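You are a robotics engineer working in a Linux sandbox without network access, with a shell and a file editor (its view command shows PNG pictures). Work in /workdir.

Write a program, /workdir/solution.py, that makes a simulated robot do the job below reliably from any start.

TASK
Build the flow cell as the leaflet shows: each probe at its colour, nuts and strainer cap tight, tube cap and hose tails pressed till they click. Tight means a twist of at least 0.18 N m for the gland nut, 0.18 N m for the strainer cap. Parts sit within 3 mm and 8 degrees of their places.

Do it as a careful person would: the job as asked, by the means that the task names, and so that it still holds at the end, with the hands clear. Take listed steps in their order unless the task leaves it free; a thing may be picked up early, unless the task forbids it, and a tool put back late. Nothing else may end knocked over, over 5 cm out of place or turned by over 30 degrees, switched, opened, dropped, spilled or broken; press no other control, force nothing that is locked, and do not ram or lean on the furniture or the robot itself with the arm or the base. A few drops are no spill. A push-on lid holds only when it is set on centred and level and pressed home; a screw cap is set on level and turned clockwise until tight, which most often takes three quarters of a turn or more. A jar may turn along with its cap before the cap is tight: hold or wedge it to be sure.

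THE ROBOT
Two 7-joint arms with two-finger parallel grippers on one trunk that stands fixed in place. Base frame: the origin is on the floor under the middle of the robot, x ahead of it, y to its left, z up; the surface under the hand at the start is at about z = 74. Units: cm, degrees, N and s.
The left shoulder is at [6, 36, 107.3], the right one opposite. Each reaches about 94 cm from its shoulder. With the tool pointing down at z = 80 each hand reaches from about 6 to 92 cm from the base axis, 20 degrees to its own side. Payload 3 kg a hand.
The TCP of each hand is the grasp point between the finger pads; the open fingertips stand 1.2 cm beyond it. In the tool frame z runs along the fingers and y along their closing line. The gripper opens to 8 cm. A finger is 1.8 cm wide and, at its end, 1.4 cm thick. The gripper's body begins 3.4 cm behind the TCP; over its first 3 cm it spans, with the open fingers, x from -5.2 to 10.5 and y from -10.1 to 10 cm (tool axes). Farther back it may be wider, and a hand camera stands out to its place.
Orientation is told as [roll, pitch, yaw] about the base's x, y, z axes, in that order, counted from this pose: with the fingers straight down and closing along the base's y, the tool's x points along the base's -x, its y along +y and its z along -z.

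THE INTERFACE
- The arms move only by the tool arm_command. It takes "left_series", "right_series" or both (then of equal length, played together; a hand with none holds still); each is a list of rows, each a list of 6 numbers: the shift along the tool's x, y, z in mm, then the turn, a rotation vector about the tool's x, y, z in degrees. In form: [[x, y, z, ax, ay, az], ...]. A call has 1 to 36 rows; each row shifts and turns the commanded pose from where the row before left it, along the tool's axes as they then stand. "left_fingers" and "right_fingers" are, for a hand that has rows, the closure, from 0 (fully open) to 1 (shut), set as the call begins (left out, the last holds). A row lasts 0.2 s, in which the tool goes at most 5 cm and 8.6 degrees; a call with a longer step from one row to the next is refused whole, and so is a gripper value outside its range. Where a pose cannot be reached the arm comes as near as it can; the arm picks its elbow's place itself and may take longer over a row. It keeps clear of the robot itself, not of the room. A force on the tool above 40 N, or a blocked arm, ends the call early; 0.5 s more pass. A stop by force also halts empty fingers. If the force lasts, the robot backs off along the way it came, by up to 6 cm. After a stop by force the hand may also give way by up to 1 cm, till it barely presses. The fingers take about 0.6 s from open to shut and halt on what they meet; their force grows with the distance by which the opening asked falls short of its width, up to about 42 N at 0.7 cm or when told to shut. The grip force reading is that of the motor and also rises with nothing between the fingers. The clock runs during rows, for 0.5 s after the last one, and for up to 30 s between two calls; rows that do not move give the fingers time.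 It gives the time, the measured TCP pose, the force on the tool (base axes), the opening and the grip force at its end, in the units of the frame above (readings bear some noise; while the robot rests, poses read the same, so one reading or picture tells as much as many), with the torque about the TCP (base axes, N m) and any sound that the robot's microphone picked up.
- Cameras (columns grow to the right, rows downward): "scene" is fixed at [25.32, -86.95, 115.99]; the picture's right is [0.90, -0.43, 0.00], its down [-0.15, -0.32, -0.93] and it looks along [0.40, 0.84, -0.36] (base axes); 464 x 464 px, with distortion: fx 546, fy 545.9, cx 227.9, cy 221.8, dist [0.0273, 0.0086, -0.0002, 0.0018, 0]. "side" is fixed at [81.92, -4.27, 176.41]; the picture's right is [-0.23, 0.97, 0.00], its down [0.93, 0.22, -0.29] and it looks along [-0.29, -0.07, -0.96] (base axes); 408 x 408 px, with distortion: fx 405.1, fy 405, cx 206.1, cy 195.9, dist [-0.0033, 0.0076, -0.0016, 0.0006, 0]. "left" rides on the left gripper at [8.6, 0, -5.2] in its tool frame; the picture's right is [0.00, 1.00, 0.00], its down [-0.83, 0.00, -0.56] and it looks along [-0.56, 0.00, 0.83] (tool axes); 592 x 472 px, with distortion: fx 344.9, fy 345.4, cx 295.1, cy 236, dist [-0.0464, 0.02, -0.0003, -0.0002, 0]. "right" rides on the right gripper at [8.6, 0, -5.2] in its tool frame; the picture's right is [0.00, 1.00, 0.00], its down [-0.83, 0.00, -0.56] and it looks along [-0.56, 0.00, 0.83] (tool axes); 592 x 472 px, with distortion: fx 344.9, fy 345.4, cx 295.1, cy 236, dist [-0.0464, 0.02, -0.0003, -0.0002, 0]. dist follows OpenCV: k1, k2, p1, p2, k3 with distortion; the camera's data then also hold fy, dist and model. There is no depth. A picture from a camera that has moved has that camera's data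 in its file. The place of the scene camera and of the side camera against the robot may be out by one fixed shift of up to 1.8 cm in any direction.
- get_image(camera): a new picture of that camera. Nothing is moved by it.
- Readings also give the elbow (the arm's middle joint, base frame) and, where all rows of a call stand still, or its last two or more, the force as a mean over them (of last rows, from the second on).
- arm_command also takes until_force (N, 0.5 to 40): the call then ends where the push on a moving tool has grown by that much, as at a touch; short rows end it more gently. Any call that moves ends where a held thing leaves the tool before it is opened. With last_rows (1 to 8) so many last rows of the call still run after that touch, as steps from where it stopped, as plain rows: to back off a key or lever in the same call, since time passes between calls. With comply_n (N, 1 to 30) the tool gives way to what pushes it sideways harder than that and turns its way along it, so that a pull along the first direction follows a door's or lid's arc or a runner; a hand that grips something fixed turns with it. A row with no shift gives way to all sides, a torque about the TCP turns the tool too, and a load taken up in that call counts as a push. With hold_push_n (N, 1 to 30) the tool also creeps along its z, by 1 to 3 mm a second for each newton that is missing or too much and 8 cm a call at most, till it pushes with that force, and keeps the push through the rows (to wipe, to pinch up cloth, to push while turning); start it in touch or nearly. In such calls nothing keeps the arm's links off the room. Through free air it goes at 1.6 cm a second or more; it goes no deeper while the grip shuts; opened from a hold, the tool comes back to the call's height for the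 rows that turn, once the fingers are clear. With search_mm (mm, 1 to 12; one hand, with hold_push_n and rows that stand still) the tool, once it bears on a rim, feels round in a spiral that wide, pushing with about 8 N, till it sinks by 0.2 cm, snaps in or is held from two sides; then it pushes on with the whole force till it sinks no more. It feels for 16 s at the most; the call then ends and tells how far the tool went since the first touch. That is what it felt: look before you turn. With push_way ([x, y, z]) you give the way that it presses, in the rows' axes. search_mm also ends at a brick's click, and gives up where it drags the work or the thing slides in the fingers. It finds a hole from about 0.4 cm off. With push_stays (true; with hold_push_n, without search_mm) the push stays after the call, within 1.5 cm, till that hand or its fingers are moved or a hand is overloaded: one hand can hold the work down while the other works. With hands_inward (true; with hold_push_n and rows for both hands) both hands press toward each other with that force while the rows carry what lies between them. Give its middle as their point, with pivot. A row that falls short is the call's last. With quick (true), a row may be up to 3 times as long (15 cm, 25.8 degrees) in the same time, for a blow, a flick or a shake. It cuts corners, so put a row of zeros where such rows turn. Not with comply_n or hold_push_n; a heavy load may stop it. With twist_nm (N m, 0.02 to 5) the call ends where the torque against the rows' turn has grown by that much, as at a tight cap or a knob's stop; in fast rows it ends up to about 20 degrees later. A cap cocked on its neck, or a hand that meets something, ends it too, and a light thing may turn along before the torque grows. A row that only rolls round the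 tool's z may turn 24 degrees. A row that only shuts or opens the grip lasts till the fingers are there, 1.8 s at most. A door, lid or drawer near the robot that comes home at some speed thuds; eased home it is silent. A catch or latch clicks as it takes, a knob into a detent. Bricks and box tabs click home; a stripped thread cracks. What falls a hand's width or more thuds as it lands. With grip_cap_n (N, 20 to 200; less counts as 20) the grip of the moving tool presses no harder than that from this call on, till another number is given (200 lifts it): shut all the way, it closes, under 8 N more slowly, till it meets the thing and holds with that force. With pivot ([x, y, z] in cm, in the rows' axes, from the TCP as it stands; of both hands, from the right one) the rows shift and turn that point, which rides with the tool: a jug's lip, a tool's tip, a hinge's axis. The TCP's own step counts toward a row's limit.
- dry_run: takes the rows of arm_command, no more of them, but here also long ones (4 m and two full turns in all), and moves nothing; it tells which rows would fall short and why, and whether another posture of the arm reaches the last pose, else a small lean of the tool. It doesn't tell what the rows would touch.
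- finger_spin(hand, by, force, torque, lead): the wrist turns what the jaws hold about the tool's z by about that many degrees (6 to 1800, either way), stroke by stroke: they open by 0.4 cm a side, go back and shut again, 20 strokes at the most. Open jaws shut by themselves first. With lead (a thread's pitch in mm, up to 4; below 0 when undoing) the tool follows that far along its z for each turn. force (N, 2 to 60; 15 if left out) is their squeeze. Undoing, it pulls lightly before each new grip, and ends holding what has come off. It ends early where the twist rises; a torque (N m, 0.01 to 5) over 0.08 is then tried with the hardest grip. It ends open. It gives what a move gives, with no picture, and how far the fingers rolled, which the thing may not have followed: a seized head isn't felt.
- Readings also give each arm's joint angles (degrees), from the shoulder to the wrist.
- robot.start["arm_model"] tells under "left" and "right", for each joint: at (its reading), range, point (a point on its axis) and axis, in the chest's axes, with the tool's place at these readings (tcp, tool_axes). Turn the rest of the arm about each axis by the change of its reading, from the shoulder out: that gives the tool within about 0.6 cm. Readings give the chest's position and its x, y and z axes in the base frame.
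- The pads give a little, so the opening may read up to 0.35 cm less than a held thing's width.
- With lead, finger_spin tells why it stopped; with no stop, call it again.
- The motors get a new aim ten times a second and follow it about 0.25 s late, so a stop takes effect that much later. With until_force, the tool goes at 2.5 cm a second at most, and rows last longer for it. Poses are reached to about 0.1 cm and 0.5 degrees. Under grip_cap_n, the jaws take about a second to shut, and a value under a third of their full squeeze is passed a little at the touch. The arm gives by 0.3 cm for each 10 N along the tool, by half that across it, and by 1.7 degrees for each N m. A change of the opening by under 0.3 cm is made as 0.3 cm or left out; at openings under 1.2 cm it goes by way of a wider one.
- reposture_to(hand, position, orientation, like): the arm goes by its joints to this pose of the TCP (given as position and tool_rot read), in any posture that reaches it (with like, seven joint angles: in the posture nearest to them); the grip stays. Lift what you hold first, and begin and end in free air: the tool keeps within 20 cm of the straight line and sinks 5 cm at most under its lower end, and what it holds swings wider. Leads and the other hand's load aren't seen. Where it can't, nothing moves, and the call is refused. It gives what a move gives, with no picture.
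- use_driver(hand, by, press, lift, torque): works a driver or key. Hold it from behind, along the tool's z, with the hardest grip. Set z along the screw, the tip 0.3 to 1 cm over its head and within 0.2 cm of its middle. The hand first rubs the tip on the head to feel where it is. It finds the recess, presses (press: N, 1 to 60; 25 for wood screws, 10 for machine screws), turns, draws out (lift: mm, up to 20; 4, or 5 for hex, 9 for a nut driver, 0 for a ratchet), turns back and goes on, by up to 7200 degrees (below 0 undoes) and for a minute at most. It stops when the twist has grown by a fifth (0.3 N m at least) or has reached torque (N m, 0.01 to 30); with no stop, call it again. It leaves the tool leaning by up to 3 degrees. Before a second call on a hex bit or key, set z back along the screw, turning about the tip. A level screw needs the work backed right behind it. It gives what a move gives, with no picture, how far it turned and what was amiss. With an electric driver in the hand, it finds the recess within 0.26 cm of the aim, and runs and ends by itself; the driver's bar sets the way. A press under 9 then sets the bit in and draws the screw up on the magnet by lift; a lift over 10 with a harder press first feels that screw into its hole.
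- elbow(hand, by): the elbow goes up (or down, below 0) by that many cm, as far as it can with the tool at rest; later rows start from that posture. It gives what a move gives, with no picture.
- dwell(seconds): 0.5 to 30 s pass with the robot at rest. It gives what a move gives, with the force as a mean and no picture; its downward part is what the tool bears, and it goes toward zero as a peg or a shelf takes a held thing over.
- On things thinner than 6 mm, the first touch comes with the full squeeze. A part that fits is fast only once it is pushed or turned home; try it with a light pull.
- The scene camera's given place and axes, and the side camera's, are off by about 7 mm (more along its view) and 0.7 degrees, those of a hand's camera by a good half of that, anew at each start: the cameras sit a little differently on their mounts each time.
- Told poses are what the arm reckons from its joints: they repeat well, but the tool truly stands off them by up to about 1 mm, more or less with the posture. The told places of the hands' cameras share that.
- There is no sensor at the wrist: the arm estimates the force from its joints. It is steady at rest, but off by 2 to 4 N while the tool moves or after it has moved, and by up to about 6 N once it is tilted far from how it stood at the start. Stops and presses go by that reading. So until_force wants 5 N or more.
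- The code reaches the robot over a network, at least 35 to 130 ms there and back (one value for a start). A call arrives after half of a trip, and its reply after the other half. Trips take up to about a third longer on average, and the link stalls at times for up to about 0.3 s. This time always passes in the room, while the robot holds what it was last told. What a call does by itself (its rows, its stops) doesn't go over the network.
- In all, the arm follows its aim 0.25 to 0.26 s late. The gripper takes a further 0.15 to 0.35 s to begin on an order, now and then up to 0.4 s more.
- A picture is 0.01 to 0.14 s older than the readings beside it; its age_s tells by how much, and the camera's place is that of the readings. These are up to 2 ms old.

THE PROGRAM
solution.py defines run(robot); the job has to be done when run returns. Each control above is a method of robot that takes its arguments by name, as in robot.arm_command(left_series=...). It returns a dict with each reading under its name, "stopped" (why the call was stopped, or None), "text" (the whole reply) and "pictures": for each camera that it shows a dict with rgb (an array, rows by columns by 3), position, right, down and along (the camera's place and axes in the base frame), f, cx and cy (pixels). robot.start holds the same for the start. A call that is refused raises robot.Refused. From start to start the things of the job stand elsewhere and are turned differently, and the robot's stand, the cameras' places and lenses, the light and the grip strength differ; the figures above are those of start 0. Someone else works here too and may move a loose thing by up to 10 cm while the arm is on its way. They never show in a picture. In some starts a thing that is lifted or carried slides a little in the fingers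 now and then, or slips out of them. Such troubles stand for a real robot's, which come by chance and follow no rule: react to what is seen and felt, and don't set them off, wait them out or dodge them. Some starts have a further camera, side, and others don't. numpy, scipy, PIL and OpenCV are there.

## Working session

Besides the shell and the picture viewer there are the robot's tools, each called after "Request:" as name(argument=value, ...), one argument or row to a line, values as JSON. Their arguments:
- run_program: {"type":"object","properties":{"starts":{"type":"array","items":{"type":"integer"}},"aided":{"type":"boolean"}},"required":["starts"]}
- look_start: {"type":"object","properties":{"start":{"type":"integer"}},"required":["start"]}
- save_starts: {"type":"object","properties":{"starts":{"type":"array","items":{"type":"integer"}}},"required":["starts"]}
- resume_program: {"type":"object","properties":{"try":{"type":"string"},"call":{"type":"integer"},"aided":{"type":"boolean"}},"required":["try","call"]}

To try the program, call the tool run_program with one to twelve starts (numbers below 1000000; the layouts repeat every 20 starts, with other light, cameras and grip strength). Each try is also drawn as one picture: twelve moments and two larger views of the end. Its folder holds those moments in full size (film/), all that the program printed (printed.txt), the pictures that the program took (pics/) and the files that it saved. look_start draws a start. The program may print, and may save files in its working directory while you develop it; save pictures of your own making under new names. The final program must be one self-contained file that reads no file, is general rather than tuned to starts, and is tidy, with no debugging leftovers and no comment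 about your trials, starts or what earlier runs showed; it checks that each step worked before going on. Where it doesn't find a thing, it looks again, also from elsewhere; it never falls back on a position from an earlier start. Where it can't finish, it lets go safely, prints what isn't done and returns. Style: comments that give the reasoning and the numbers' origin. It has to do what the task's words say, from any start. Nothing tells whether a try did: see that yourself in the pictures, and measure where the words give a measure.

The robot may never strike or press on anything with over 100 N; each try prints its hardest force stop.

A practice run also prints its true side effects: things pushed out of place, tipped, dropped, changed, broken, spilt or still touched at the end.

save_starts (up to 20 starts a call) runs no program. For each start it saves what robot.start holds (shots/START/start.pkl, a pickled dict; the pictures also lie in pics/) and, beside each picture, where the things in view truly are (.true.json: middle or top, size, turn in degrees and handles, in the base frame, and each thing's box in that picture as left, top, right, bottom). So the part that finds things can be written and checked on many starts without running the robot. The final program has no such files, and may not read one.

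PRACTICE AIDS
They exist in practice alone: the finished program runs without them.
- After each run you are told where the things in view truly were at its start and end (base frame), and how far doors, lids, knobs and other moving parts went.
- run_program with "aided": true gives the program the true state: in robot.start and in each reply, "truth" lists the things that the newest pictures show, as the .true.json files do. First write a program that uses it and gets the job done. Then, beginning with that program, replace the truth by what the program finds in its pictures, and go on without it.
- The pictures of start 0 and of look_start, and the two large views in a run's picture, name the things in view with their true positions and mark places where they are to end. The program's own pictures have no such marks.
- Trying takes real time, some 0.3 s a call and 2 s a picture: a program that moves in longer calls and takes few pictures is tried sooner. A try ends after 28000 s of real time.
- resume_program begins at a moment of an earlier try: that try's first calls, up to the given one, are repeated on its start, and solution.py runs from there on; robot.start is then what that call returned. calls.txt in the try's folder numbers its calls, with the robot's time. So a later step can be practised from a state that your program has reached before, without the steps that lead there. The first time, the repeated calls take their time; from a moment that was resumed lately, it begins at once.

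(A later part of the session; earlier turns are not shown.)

View /workdir/v/t56.png

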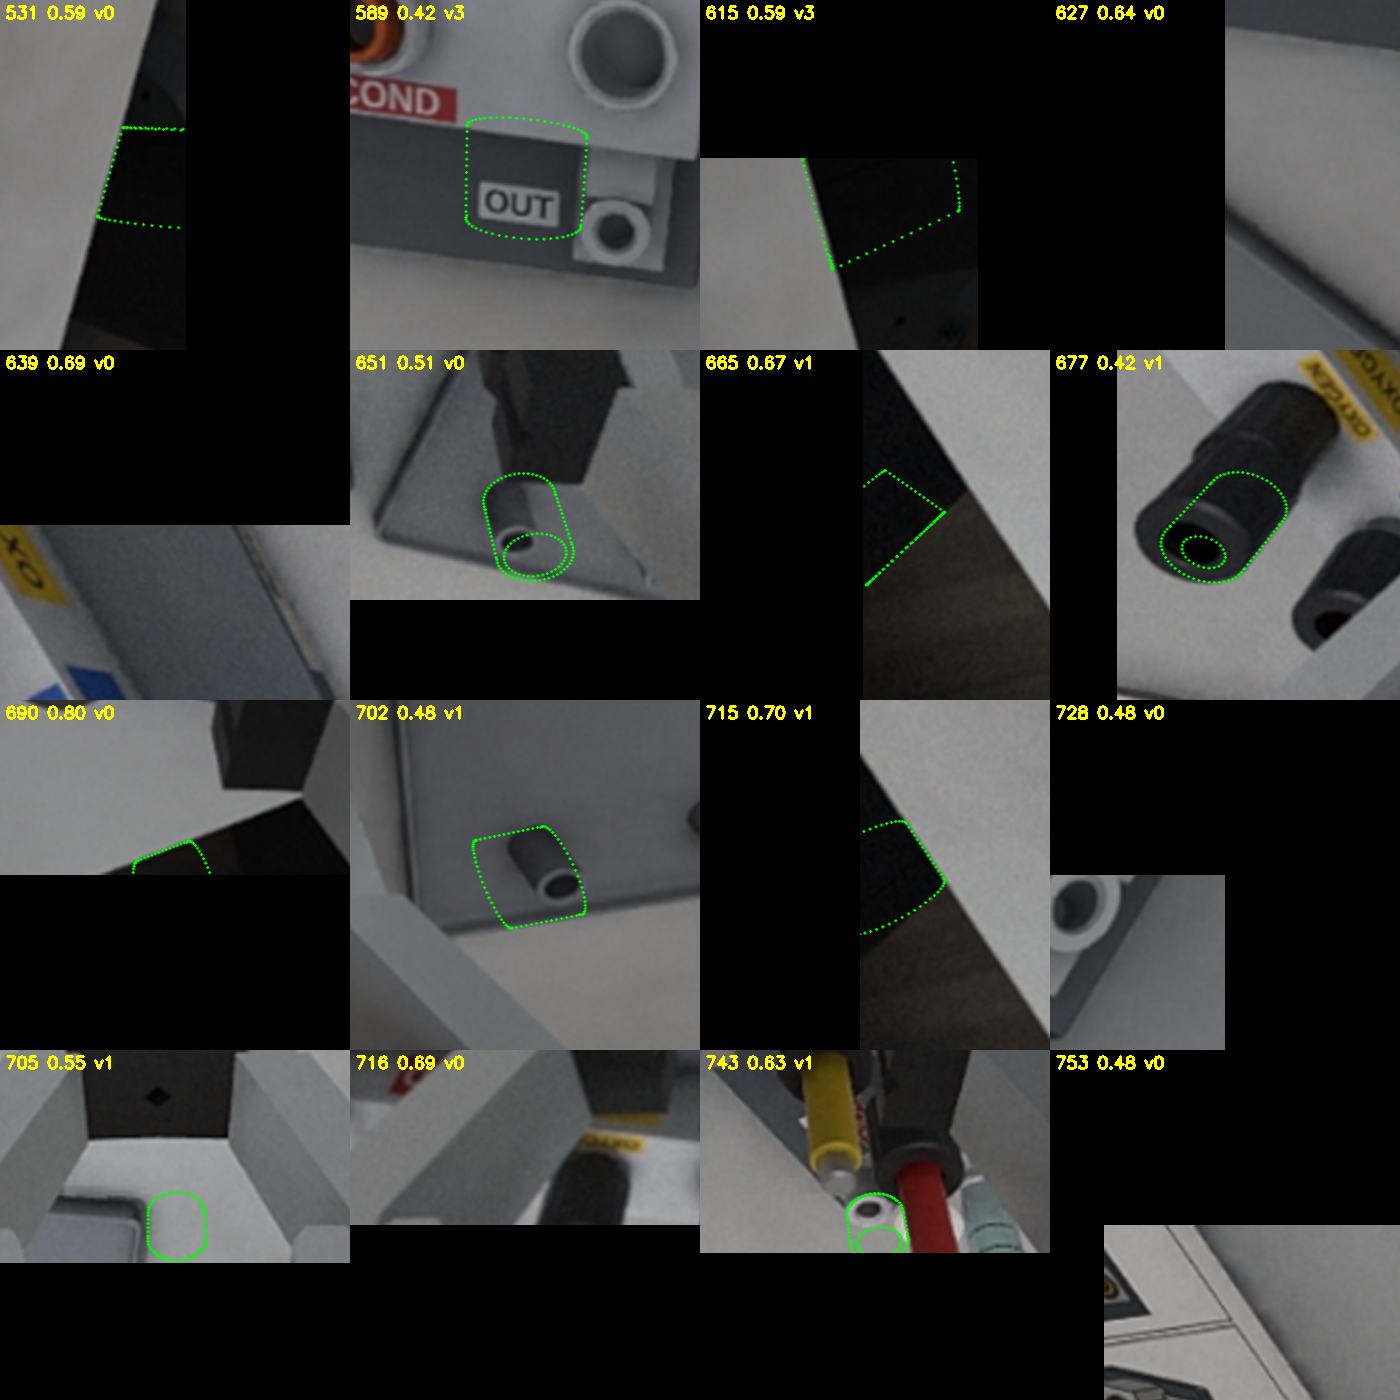

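```bash
cd /workdir; wc -l src/*.py
```

```text
   103 src/10_head.py
   319 src/20_view.py
   142 src/30_bench.py
   366 src/40_parts.py
    88 src/45_close.py
   113 src/50_map.py
   318 src/60_arm.py
   402 src/70_plan.py
   509 src/80_job.py
  2360 total
```

```bash
cd /workdir; cat src/10_head.py src/20_view.py
```

```text
"""Builds the flow cell in the order of its leaflet.

All lengths are cm. A pose is a 4 x 4 matrix. The hand cameras find the things
by fitting outlines of their known shapes to edges in the pictures; a height
map of the bench tells which grasps are free; touch finishes each insertion.
The sizes of the parts, the block and the hand were measured from pictures.
"""
from collections import Counter
from copy import copy
from dataclasses import dataclass, field, replace
from functools import lru_cache, partial
from itertools import chain, groupby, permutations, product

import cv2
import numpy as np
from scipy.spatial.transform import Rotation

TABLE = 74.0
X, Y, Z = np.eye(3)
SIDE = {"left": 1, "right": -1}
FINGERS_DOWN = np.diag([-1.0, 1.0, -1.0])


class Failed(Exception):
    """A step did not work. The message says what was seen or felt; near is where a part may now be."""

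    def __init__(self, message, near=None):
        super().__init__(message)
        self.near = near


# ---------------------------------------------------------------- geometry

def first(entry):
    return entry[0]


def norm(v):
    return float(np.linalg.norm(v))


def unit(v):
    v = np.asarray(v, float)
    return v / np.maximum(np.linalg.norm(v, axis=-1, keepdims=True), 1e-9)


def turn(axis, degrees=1.0):
    return Rotation.from_rotvec(np.multiply(axis, degrees), degrees=True).as_matrix()


def frame(place=(0, 0, 0), axes=np.eye(3)):
    pose = np.eye(4)
    pose[:3, :3], pose[:3, 3] = axes, place
    return pose


def flat(x, y, yaw, z=0.0):
    return frame((x, y, z), turn(Z, yaw))


def shifted(pose, by):
    return frame(pose[:3, 3] + by, pose[:3, :3])


def raised(pose, by):
    return shifted(pose, by * Z)


def inverse(pose):
    return frame(-pose[:3, :3].T @ pose[:3, 3], pose[:3, :3].T)


def moved(pose, points):
    return np.asarray(points, float) @ pose[:3, :3].T + pose[:3, 3]


def along(foot, axis):
    """The pose of a round part: its z runs from the foot up its axis."""
    axis = unit(axis)
    across = unit(np.cross(Z if abs(axis[2]) < 0.7 else Y, axis))
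    return frame(foot, np.column_stack([across, np.cross(axis, across), axis]))


def angle_between(a, b):
    return float(np.degrees(np.arccos(np.clip(unit(a) @ unit(b), -1, 1))))


def bearing(v):
    return float(np.degrees(np.arctan2(v[1], v[0])))


def wrapped(degrees):
    return (degrees + 180) % 360 - 180


def grid(*ranges):
    return np.stack(np.meshgrid(*ranges, indexing="ij"), -1).reshape(-1, len(ranges))


def spaced(low, high, step):
    return np.linspace(low, high, int(round((high - low) / step)) + 1)


# ------------------------------------------------------ pictures and edges

# An edge is looked for in a weighted sum of the channels, its "mark". The colours' weights
# add up to zero, so they are blind to shadows and to grey things.
MARKS = {
    "light": np.ones(3) / 3, "dark": -np.ones(3) / 3, "either": np.ones(3) / 3,
    "orange": unit((0.79, -0.22, -0.57)), "red": unit((0.82, -0.41, -0.41)),
    "yellow": unit((0.55, 0.25, -0.80)), "brass": unit((0.63, 0.13, -0.76)),
    "green": unit((-0.62, 0.77, -0.15)), "blue": unit((-0.62, -0.15, 0.77)),
    "purple": unit((-0.09, -0.66, 0.75)), "cyan": unit((-0.78, 0.18, 0.60)),
}
# An edge that may be either lighter or darker is found by chance more often.
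WORTH = {"either": 0.4}
# The usual strength of each colour, as a share of the brightness.
SATURATION = {"orange": 0.95, "red": 1.0, "yellow": 0.84, "brass": 0.66, "green": 0.54,
              "blue": 0.8, "purple": 0.5, "cyan": 0.12}
# The hand camera in the tool frame, as told; Arm.mount holds the true place.
TOLD_MOUNT = frame((8.656, 0, -5.237), np.array(
    [[0, 1, 0], [-0.82694, 0, -0.56230], [-0.56230, 0, 0.82694]]).T)
# Corners of a finger in the tool frame; y counts from the pad's face.
FINGER_HULL = np.array([(x, y, z) for x in (-1.0, 1.0) for y, z in (
    (0.0, 1.1), (1.45, 1.1), (0.0, -0.9), (1.2, -3.4), (3.0, -3.4))])


class View:
    """One picture of a hand camera, with the lens and the colour cast taken out."""

    def __init__(self, picture, mount, gap, offset=0.0):
        self.focal = np.array([picture["f"], picture["fy"]], np.float32)
        self.centre = np.array([picture["cx"], picture["cy"]], np.float32)
        lens = np.array([[picture["f"], 0, picture["cx"]],
                         [0, picture["fy"], picture["cy"]], [0, 0, 1]])
        self.size = picture["rgb"].shape[1::-1]
        maps = cv2.initUndistortRectifyMap(
            lens, np.array(picture["dist"]), None, lens, self.size, cv2.CV_32FC1)
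        rgb = cv2.remap(picture["rgb"].astype(np.float32), *maps, cv2.INTER_CUBIC,
                        borderMode=cv2.BORDER_REPLICATE)
        # Most of any picture is grey bench, so its median colour is the cast.
        coarse = cv2.resize(rgb, None, fx=0.125, fy=0.125, interpolation=cv2.INTER_AREA) + 1
        coarse = coarse[coarse.mean(2) >= np.median(coarse.mean(2))]
        self.rgb = rgb / np.median(coarse / coarse.mean(1, keepdims=True), axis=0)
        self.soft = cv2.GaussianBlur(self.rgb, (0, 0), 0.7)
        self.light = cv2.GaussianBlur(self.rgb.mean(2), (0, 0), 3)
        self.grain = np.diff(self.soft[::7], axis=1).reshape(-1, 3)
        axes = np.column_stack([picture["right"], picture["down"], picture["along"]])
        told = frame(np.add(picture["position"], offset), Rotation.from_matrix(axes).as_matrix())
        self.tool, self.gap, self.slopes, self.tints = told @ inverse(TOLD_MOUNT), gap, {}, {}
        self.set_mount(mount)

    def set_mount(self, mount):
        self.mount, self.pose = mount, self.tool @ mount
        self.eye, self.to_camera = self.pose[:3, 3], inverse(self.pose)
        self.scale = 0.85 * self.focal[0] / max(self.eye[2] - TABLE, 10)   # pixels a cm, roughly
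        self.free = np.zeros(self.size[::-1], np.uint8)
        self.free[4:-4, 4:-4] = 1
        for side in (1, -1):
            finger = (FINGER_HULL + Y * self.gap / 2) * (1, side, 1)
            self.paint(self.free, moved(self.tool, finger), 0)
        self.slopes.clear()

    def lens(self, in_camera):
        return in_camera[..., :2] / np.maximum(in_camera[..., 2:], 0.5) * self.focal + self.centre

    def project(self, points):
        return self.lens(moved(self.to_camera, points))

    def paint(self, image, corners, value):
        """Fills the picture of a convex body, as far as it is before the camera."""
        hull = cv2.convexHull(np.clip(self.project(corners), -2e4, 2e4).round().astype(np.int32))
        cv2.fillConvexPoly(image, hull, value)

    def without(self, parts):
        """The same picture with these parts masked."""
        view = copy(self)
        view.free, view.slopes = self.free.copy(), {}
        for part in parts:
            self.paint(view.free, part.skin(None, 0.12), 0)
        return view

    def at_height(self, pixel, z):
        ray = self.pose[:3, :3] @ np.append((pixel - self.centre) / self.focal, 1)
        return self.eye + ray * (z - self.eye[2]) / min(ray[2], -0.05)

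    @staticmethod
    def sample(image, pixels, how=cv2.INTER_LINEAR):
        flat_pixels = np.float32(pixels).reshape(-1, pixels.shape[-2], 2)
        values = cv2.remap(image, flat_pixels, None, how)
        return values.reshape(pixels.shape[:-1] + image.shape[2:])

    def sees(self, points):
        return self.sample(self.free, self.project(points), cv2.INTER_NEAREST) > 0

    def colour(self, points):
        """The median colour at those of the points that are in view, or None."""
        points = points[self.sees(points)]
        if len(points) < 3:
            return None
        return np.median(self.sample(self.soft, self.project(points)), axis=0)

    def tinted(self, mark):
        """1 where a pixel has this colour, -1 where it has not, and 0 where glare, shade or a finger may hide it."""
        if mark not in self.tints:
            light, amount = self.soft.mean(2), self.soft @ np.float32(MARKS[mark])
            has = ((amount > 0.4 * SATURATION[mark] * (light + 6))
                   & (amount > 0.9 * np.linalg.norm(self.soft - light[..., None], axis=2)))
            self.tints[mark] = np.where(has, 1, -1 * ((self.soft.max(2) < 225) & (light > 22))).astype(np.int8)
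        return np.where(self.free, self.tints[mark], self.tints[mark] > 0)

    def faint(self, mark, light):
        """The slope (levels a pixel) from which an edge counts: above shading and grain."""
        return 0.03 * SATURATION.get(mark, 1) * light + 1.5 * np.median(abs(self.grain @ MARKS[mark]))

    def slope(self, mark, blur):
        """The mark's gradient, squashed so that every clear edge has length 1, and the mask."""
        if (mark, blur) not in self.slopes:
            self.slopes = dict(list(self.slopes.items())[-3:])     # each takes 3 MB, so few are kept
            image = cv2.GaussianBlur(self.rgb @ np.float32(MARKS[mark]), (0, 0), blur)
            slope = np.dstack(np.gradient(image)[::-1])
            size = np.sqrt((slope ** 2).sum(2) + self.faint(mark, self.light) ** 2)
            self.slopes[mark, blur] = np.float32(np.dstack([slope * (self.free / size)[..., None], self.free]))
        return self.slopes[mark, blur]

    def nearest_edges(self, pixels, normals, mark, span):
        """Offset along each normal to the best edge within span pixels, and its clearness."""
        steps = np.arange(-span - 1, span + 1.01, 0.5)
        line = pixels[:, None] + steps[:, None] * normals[:, None]
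        aside = (normals[:, ::-1] * (1, -1))[:, None]
        profile = sum(self.sample(self.soft, line + k * aside) for k in (-1, 0, 1)) @ MARKS[mark] / 3
        rise, steps = profile[:, 2:] - profile[:, :-2], steps[1:-1]
        if mark == "either":
            rise = abs(rise)
        before, here, after = rise[:, :-2], rise[:, 1:-1], rise[:, 2:]
        faint = self.faint(mark, self.sample(self.light, pixels))[:, None] + 0.01
        clear = np.where((here > before) & (here >= after) & (here > 0),
                         here ** 2 / (here ** 2 + faint ** 2), 0)
        pick = np.arange(len(pixels)), np.argmax(
            clear * np.sqrt(abs(here)) * np.exp(-0.5 * (steps[1:-1] / span) ** 2), axis=1)
        bend = np.minimum(before[pick] - 2 * here[pick] + after[pick], -1e-6)
        offset = steps[1:-1][pick[1]] + np.clip(0.25 * (before - after)[pick] / bend, -0.5, 0.5)
        return offset, clear[pick]


# An outline is a function of the eye's place in a thing's own frame. It gives a list of
# (mark, points, normals); each normal stands on the plane through the eye and the edge
# and points to the side where the mark is higher.

def edge_normals(eye, points, tangents, brighter):
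    normals = unit(np.cross(tangents, points - eye))
    return normals * np.where((normals * brighter).sum(1) < 0, -1, 1)[:, None]


def straight(start, end, brighter, step=0.5):
    """Points, tangents and bright sides along a line, short of its corners."""
    start, end = np.array(start, float), np.array(end, float)
    count = max(2, int(norm(end - start) / step))
    points = start + (np.arange(count) + 1)[:, None] / (count + 1) * (end - start)
    return points, np.tile(end - start, (count, 1)), np.tile(np.array(brighter, float), (count, 1))


def rectangle(centre, half_x, half_y, inside, step=0.5):
    """The sides of a level rectangle; inside is 1 for a bright one and -1 for a dark one."""
    sides = []
    for out, run in ((half_x * X, half_y * Y), (half_y * Y, half_x * X)):
        sides += [straight(centre + k * out - run, centre + k * out + run, -k * inside * out, step)
                  for k in (1, -1)]
    return sides


def ring(centre, radius, inside, step=0.25):
    angles = np.linspace(0, 2 * np.pi, max(12, int(2 * np.pi * radius / step)), endpoint=False)
    out = np.column_stack([np.cos(angles), np.sin(angles), 0 * angles])
    return centre + radius * out, np.cross(Z, out), -inside * out


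def rims(heights, radius):
    return np.vstack([ring(height * Z, radius, 1, 0.2)[0] for height in heights])


def joined(pieces):
    return tuple(np.vstack(part) for part in zip(*pieces))


def box_entry(eye, points, low, high):
    """How far toward each point (1 = there) the sight line enters the box; inf if never."""
    way = np.where(abs(points - eye) < 1e-9, 1e-9, points - eye)
    a, b = (np.array(low) - eye) / way, (np.array(high) - eye) / way
    entry, leave = np.minimum(a, b).max(1), np.maximum(a, b).min(1)
    return np.where(entry < leave, entry, np.inf)


def drum_entry(eye, points, low, high, radius):
    """The same for a cylinder round the z axis."""
    way = np.where(abs(points - eye) < 1e-9, 1e-9, points - eye)
    square = (way[:, :2] ** 2).sum(1)
    middle = -(way[:, :2] @ eye[:2]) / square
    half = middle ** 2 - (eye[:2] @ eye[:2] - radius ** 2) / square
    root = np.sqrt(np.maximum(half, 0))
    a, b = (low - eye[2]) / way[:, 2], (high - eye[2]) / way[:, 2]
    entry = np.maximum(middle - root, np.minimum(a, b))
    leave = np.minimum(middle + root, np.maximum(a, b))
    return np.where((entry < leave) & (leave > 0), entry, np.inf)


def traced(outline, in_camera):
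    """An outline as the camera has it: (mark, points, normals in the picture)."""
    return [(mark, points, unit((normals @ in_camera[:3, :3].T)[:, :2]))
            for mark, points, normals in outline(inverse(in_camera)[:3, 3]) if len(points)]


def sweep(views, outline, pose, shifts, blur):
    """Edge agreement of a thing at each of the shifts from its pose; blur is in cm."""
    score = np.zeros(len(shifts))
    for view in views:
        in_camera = view.to_camera @ pose
        distance = norm(view.eye - (*pose[:2, 3], max(pose[2, 3], TABLE)))
        width = np.clip(round(2 * blur * view.focal[0] / distance) / 2, 1.5, 5)
        steps = np.float32(shifts @ view.pose[:3, :3])[:, None]
        for mark, points, normals in traced(outline, in_camera):
            pixels = view.lens(np.float32(moved(in_camera, points)) + steps)
            slope = view.sample(view.slope(mark, width), pixels, cv2.INTER_NEAREST)
            agree = np.einsum("ijk,jk->ij", slope[..., :2], np.float32(normals))
            # A point in view that finds no edge counts against the place.
            agree = abs(agree) - 0.15 * slope[..., 2] if mark == "either" else agree
            score += WORTH.get(mark, 1.0) * (agree - 0.2 * slope[..., 2]).sum(1)
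    return score


@dataclass
class Fit:
    values: np.ndarray
    found: float      # edge points that lie on an edge of the picture
    seen: float       # edge points that should

    @property
    def share(self):
        return self.found / max(self.seen, 1)

    @property
    def evidence(self):
        """Found points speak for a pose, missing ones against it."""
        return self.found - 0.4 * self.seen


def fit_edges(sights, start, leeway, spans):
    """Gauss-Newton fit of outlines to edges, searching less widely in each round.

    A sight is (view, outline, pose in the camera as a function of the values, masked);
    leeway is how far each value is expected to be from its start. Two more unknowns take
    up the pixels by which blur makes bright areas grow and coloured ones shrink.
    """
    count = len(start)
    start, leeway = np.append(start, (0.0, -0.3)), np.append(leeway, (0.2, 0.2))
    values = start.copy()
    for span in spans:
        slopes, offsets, clears, worths = [], [], [], []
        for view, outline, pose_of, masked in sights:
            poses = [pose_of(values[:count] + nudge) for nudge in (0, *1e-3 * np.eye(count))]
            for mark, points, normals in traced(outline, poses[0]):
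                pixels = view.lens(np.array([moved(pose, points) for pose in poses]))
                keep = view.sample(view.free, pixels[0], cv2.INTER_NEAREST) >= masked
                if not keep.any():
                    continue
                pixels, normals = pixels[:, keep], normals[keep]
                grow = np.array({"light": (1, 0), "dark": (-1, 0), "either": (0, 0)}.get(mark, (0, 1)))
                offset, clear = view.nearest_edges(
                    pixels[0] - (grow @ values[count:]) * normals, normals, mark, span)
                slope = ((pixels[1:] - pixels[0]) * normals).sum(2).T / 1e-3
                slopes.append(np.column_stack([slope, np.tile(-grow, (len(slope), 1))]))
                offsets.append(offset)
                clears.append(clear)
                worths.append(np.full(len(clear), WORTH.get(mark, 1.0)))
        if not slopes:
            return Fit(values[:count], 0, 0)
        slope, offset, worth = np.vstack(slopes), np.hstack(offsets), np.hstack(worths)
        clear = worth * np.hstack(clears)
        step, scatter = 0 * values, max(0.5, span / 4)
        for _ in range(5):
            # Cauchy weights; neighbouring points err alike, so four count as one.
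            weight = clear / (scatter ** 2 + (offset - slope @ step) ** 2) / 4
            step = np.linalg.solve(slope.T * weight @ slope + np.diag(leeway ** -2.0),
                                   slope.T @ (weight * offset) + (start - values) / leeway ** 2)
        values += step
    return Fit(values[:count], float(clear @ np.exp(-0.5 * (offset - slope @ step) ** 2)), worth.sum())


def fit_pose(views, outline, pose_of, start, leeway, spans):
    """Fits a thing whose pose in the base frame is a function of the values."""
    return fit_edges([(view, outline, lambda v, c=view.to_camera: c @ pose_of(v), True)
                      for view in views], start, leeway, spans)


def peaks(scores, places, count, apart):
    """Indices of the best scores whose places lie apart."""
    scores, picked = np.array(scores), []
    while len(picked) < count and np.isfinite(scores.max()):
        picked.append(scores.argmax())
        scores[np.linalg.norm(places - places[picked[-1]], axis=1) < apart] = -np.inf
    return picked


def search_bench(views, outline, xs, ys, yaws):
    """The fit (x, y, yaw) of an outline somewhere within these bounds.

    A coarse pass over the whole range gives a few likely places; each is then tried finely.
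    """
    def likely(xs, ys, yaws, blur, count):
        middle = np.array([np.mean(xs), np.mean(ys), 0])
        places = grid(xs, ys, [0])
        scores = np.array([sweep(views, outline, flat(*middle[:2], yaw), places - middle, blur)
                           for yaw in yaws])
        return [(*places[k, :2], yaws[scores[:, k].argmax()]) for k in peaks(scores.max(0), places, count, 2)]

    near = spaced(-1.8, 1.8, 0.15)
    fine = [likely(x + near, y + near, yaw + spaced(-3, 3, 1), 0.14, 1)[0]
            for x, y, yaw in likely(spaced(*xs, 0.6), spaced(*ys, 0.6), spaced(*yaws, 3), 0.33, 6)]
    return max((fit_pose(views, outline, lambda v: flat(*v), place, (0.5, 0.5, 2), (4, 3, 2))
                for place in fine), key=lambda fit: fit.evidence)
```

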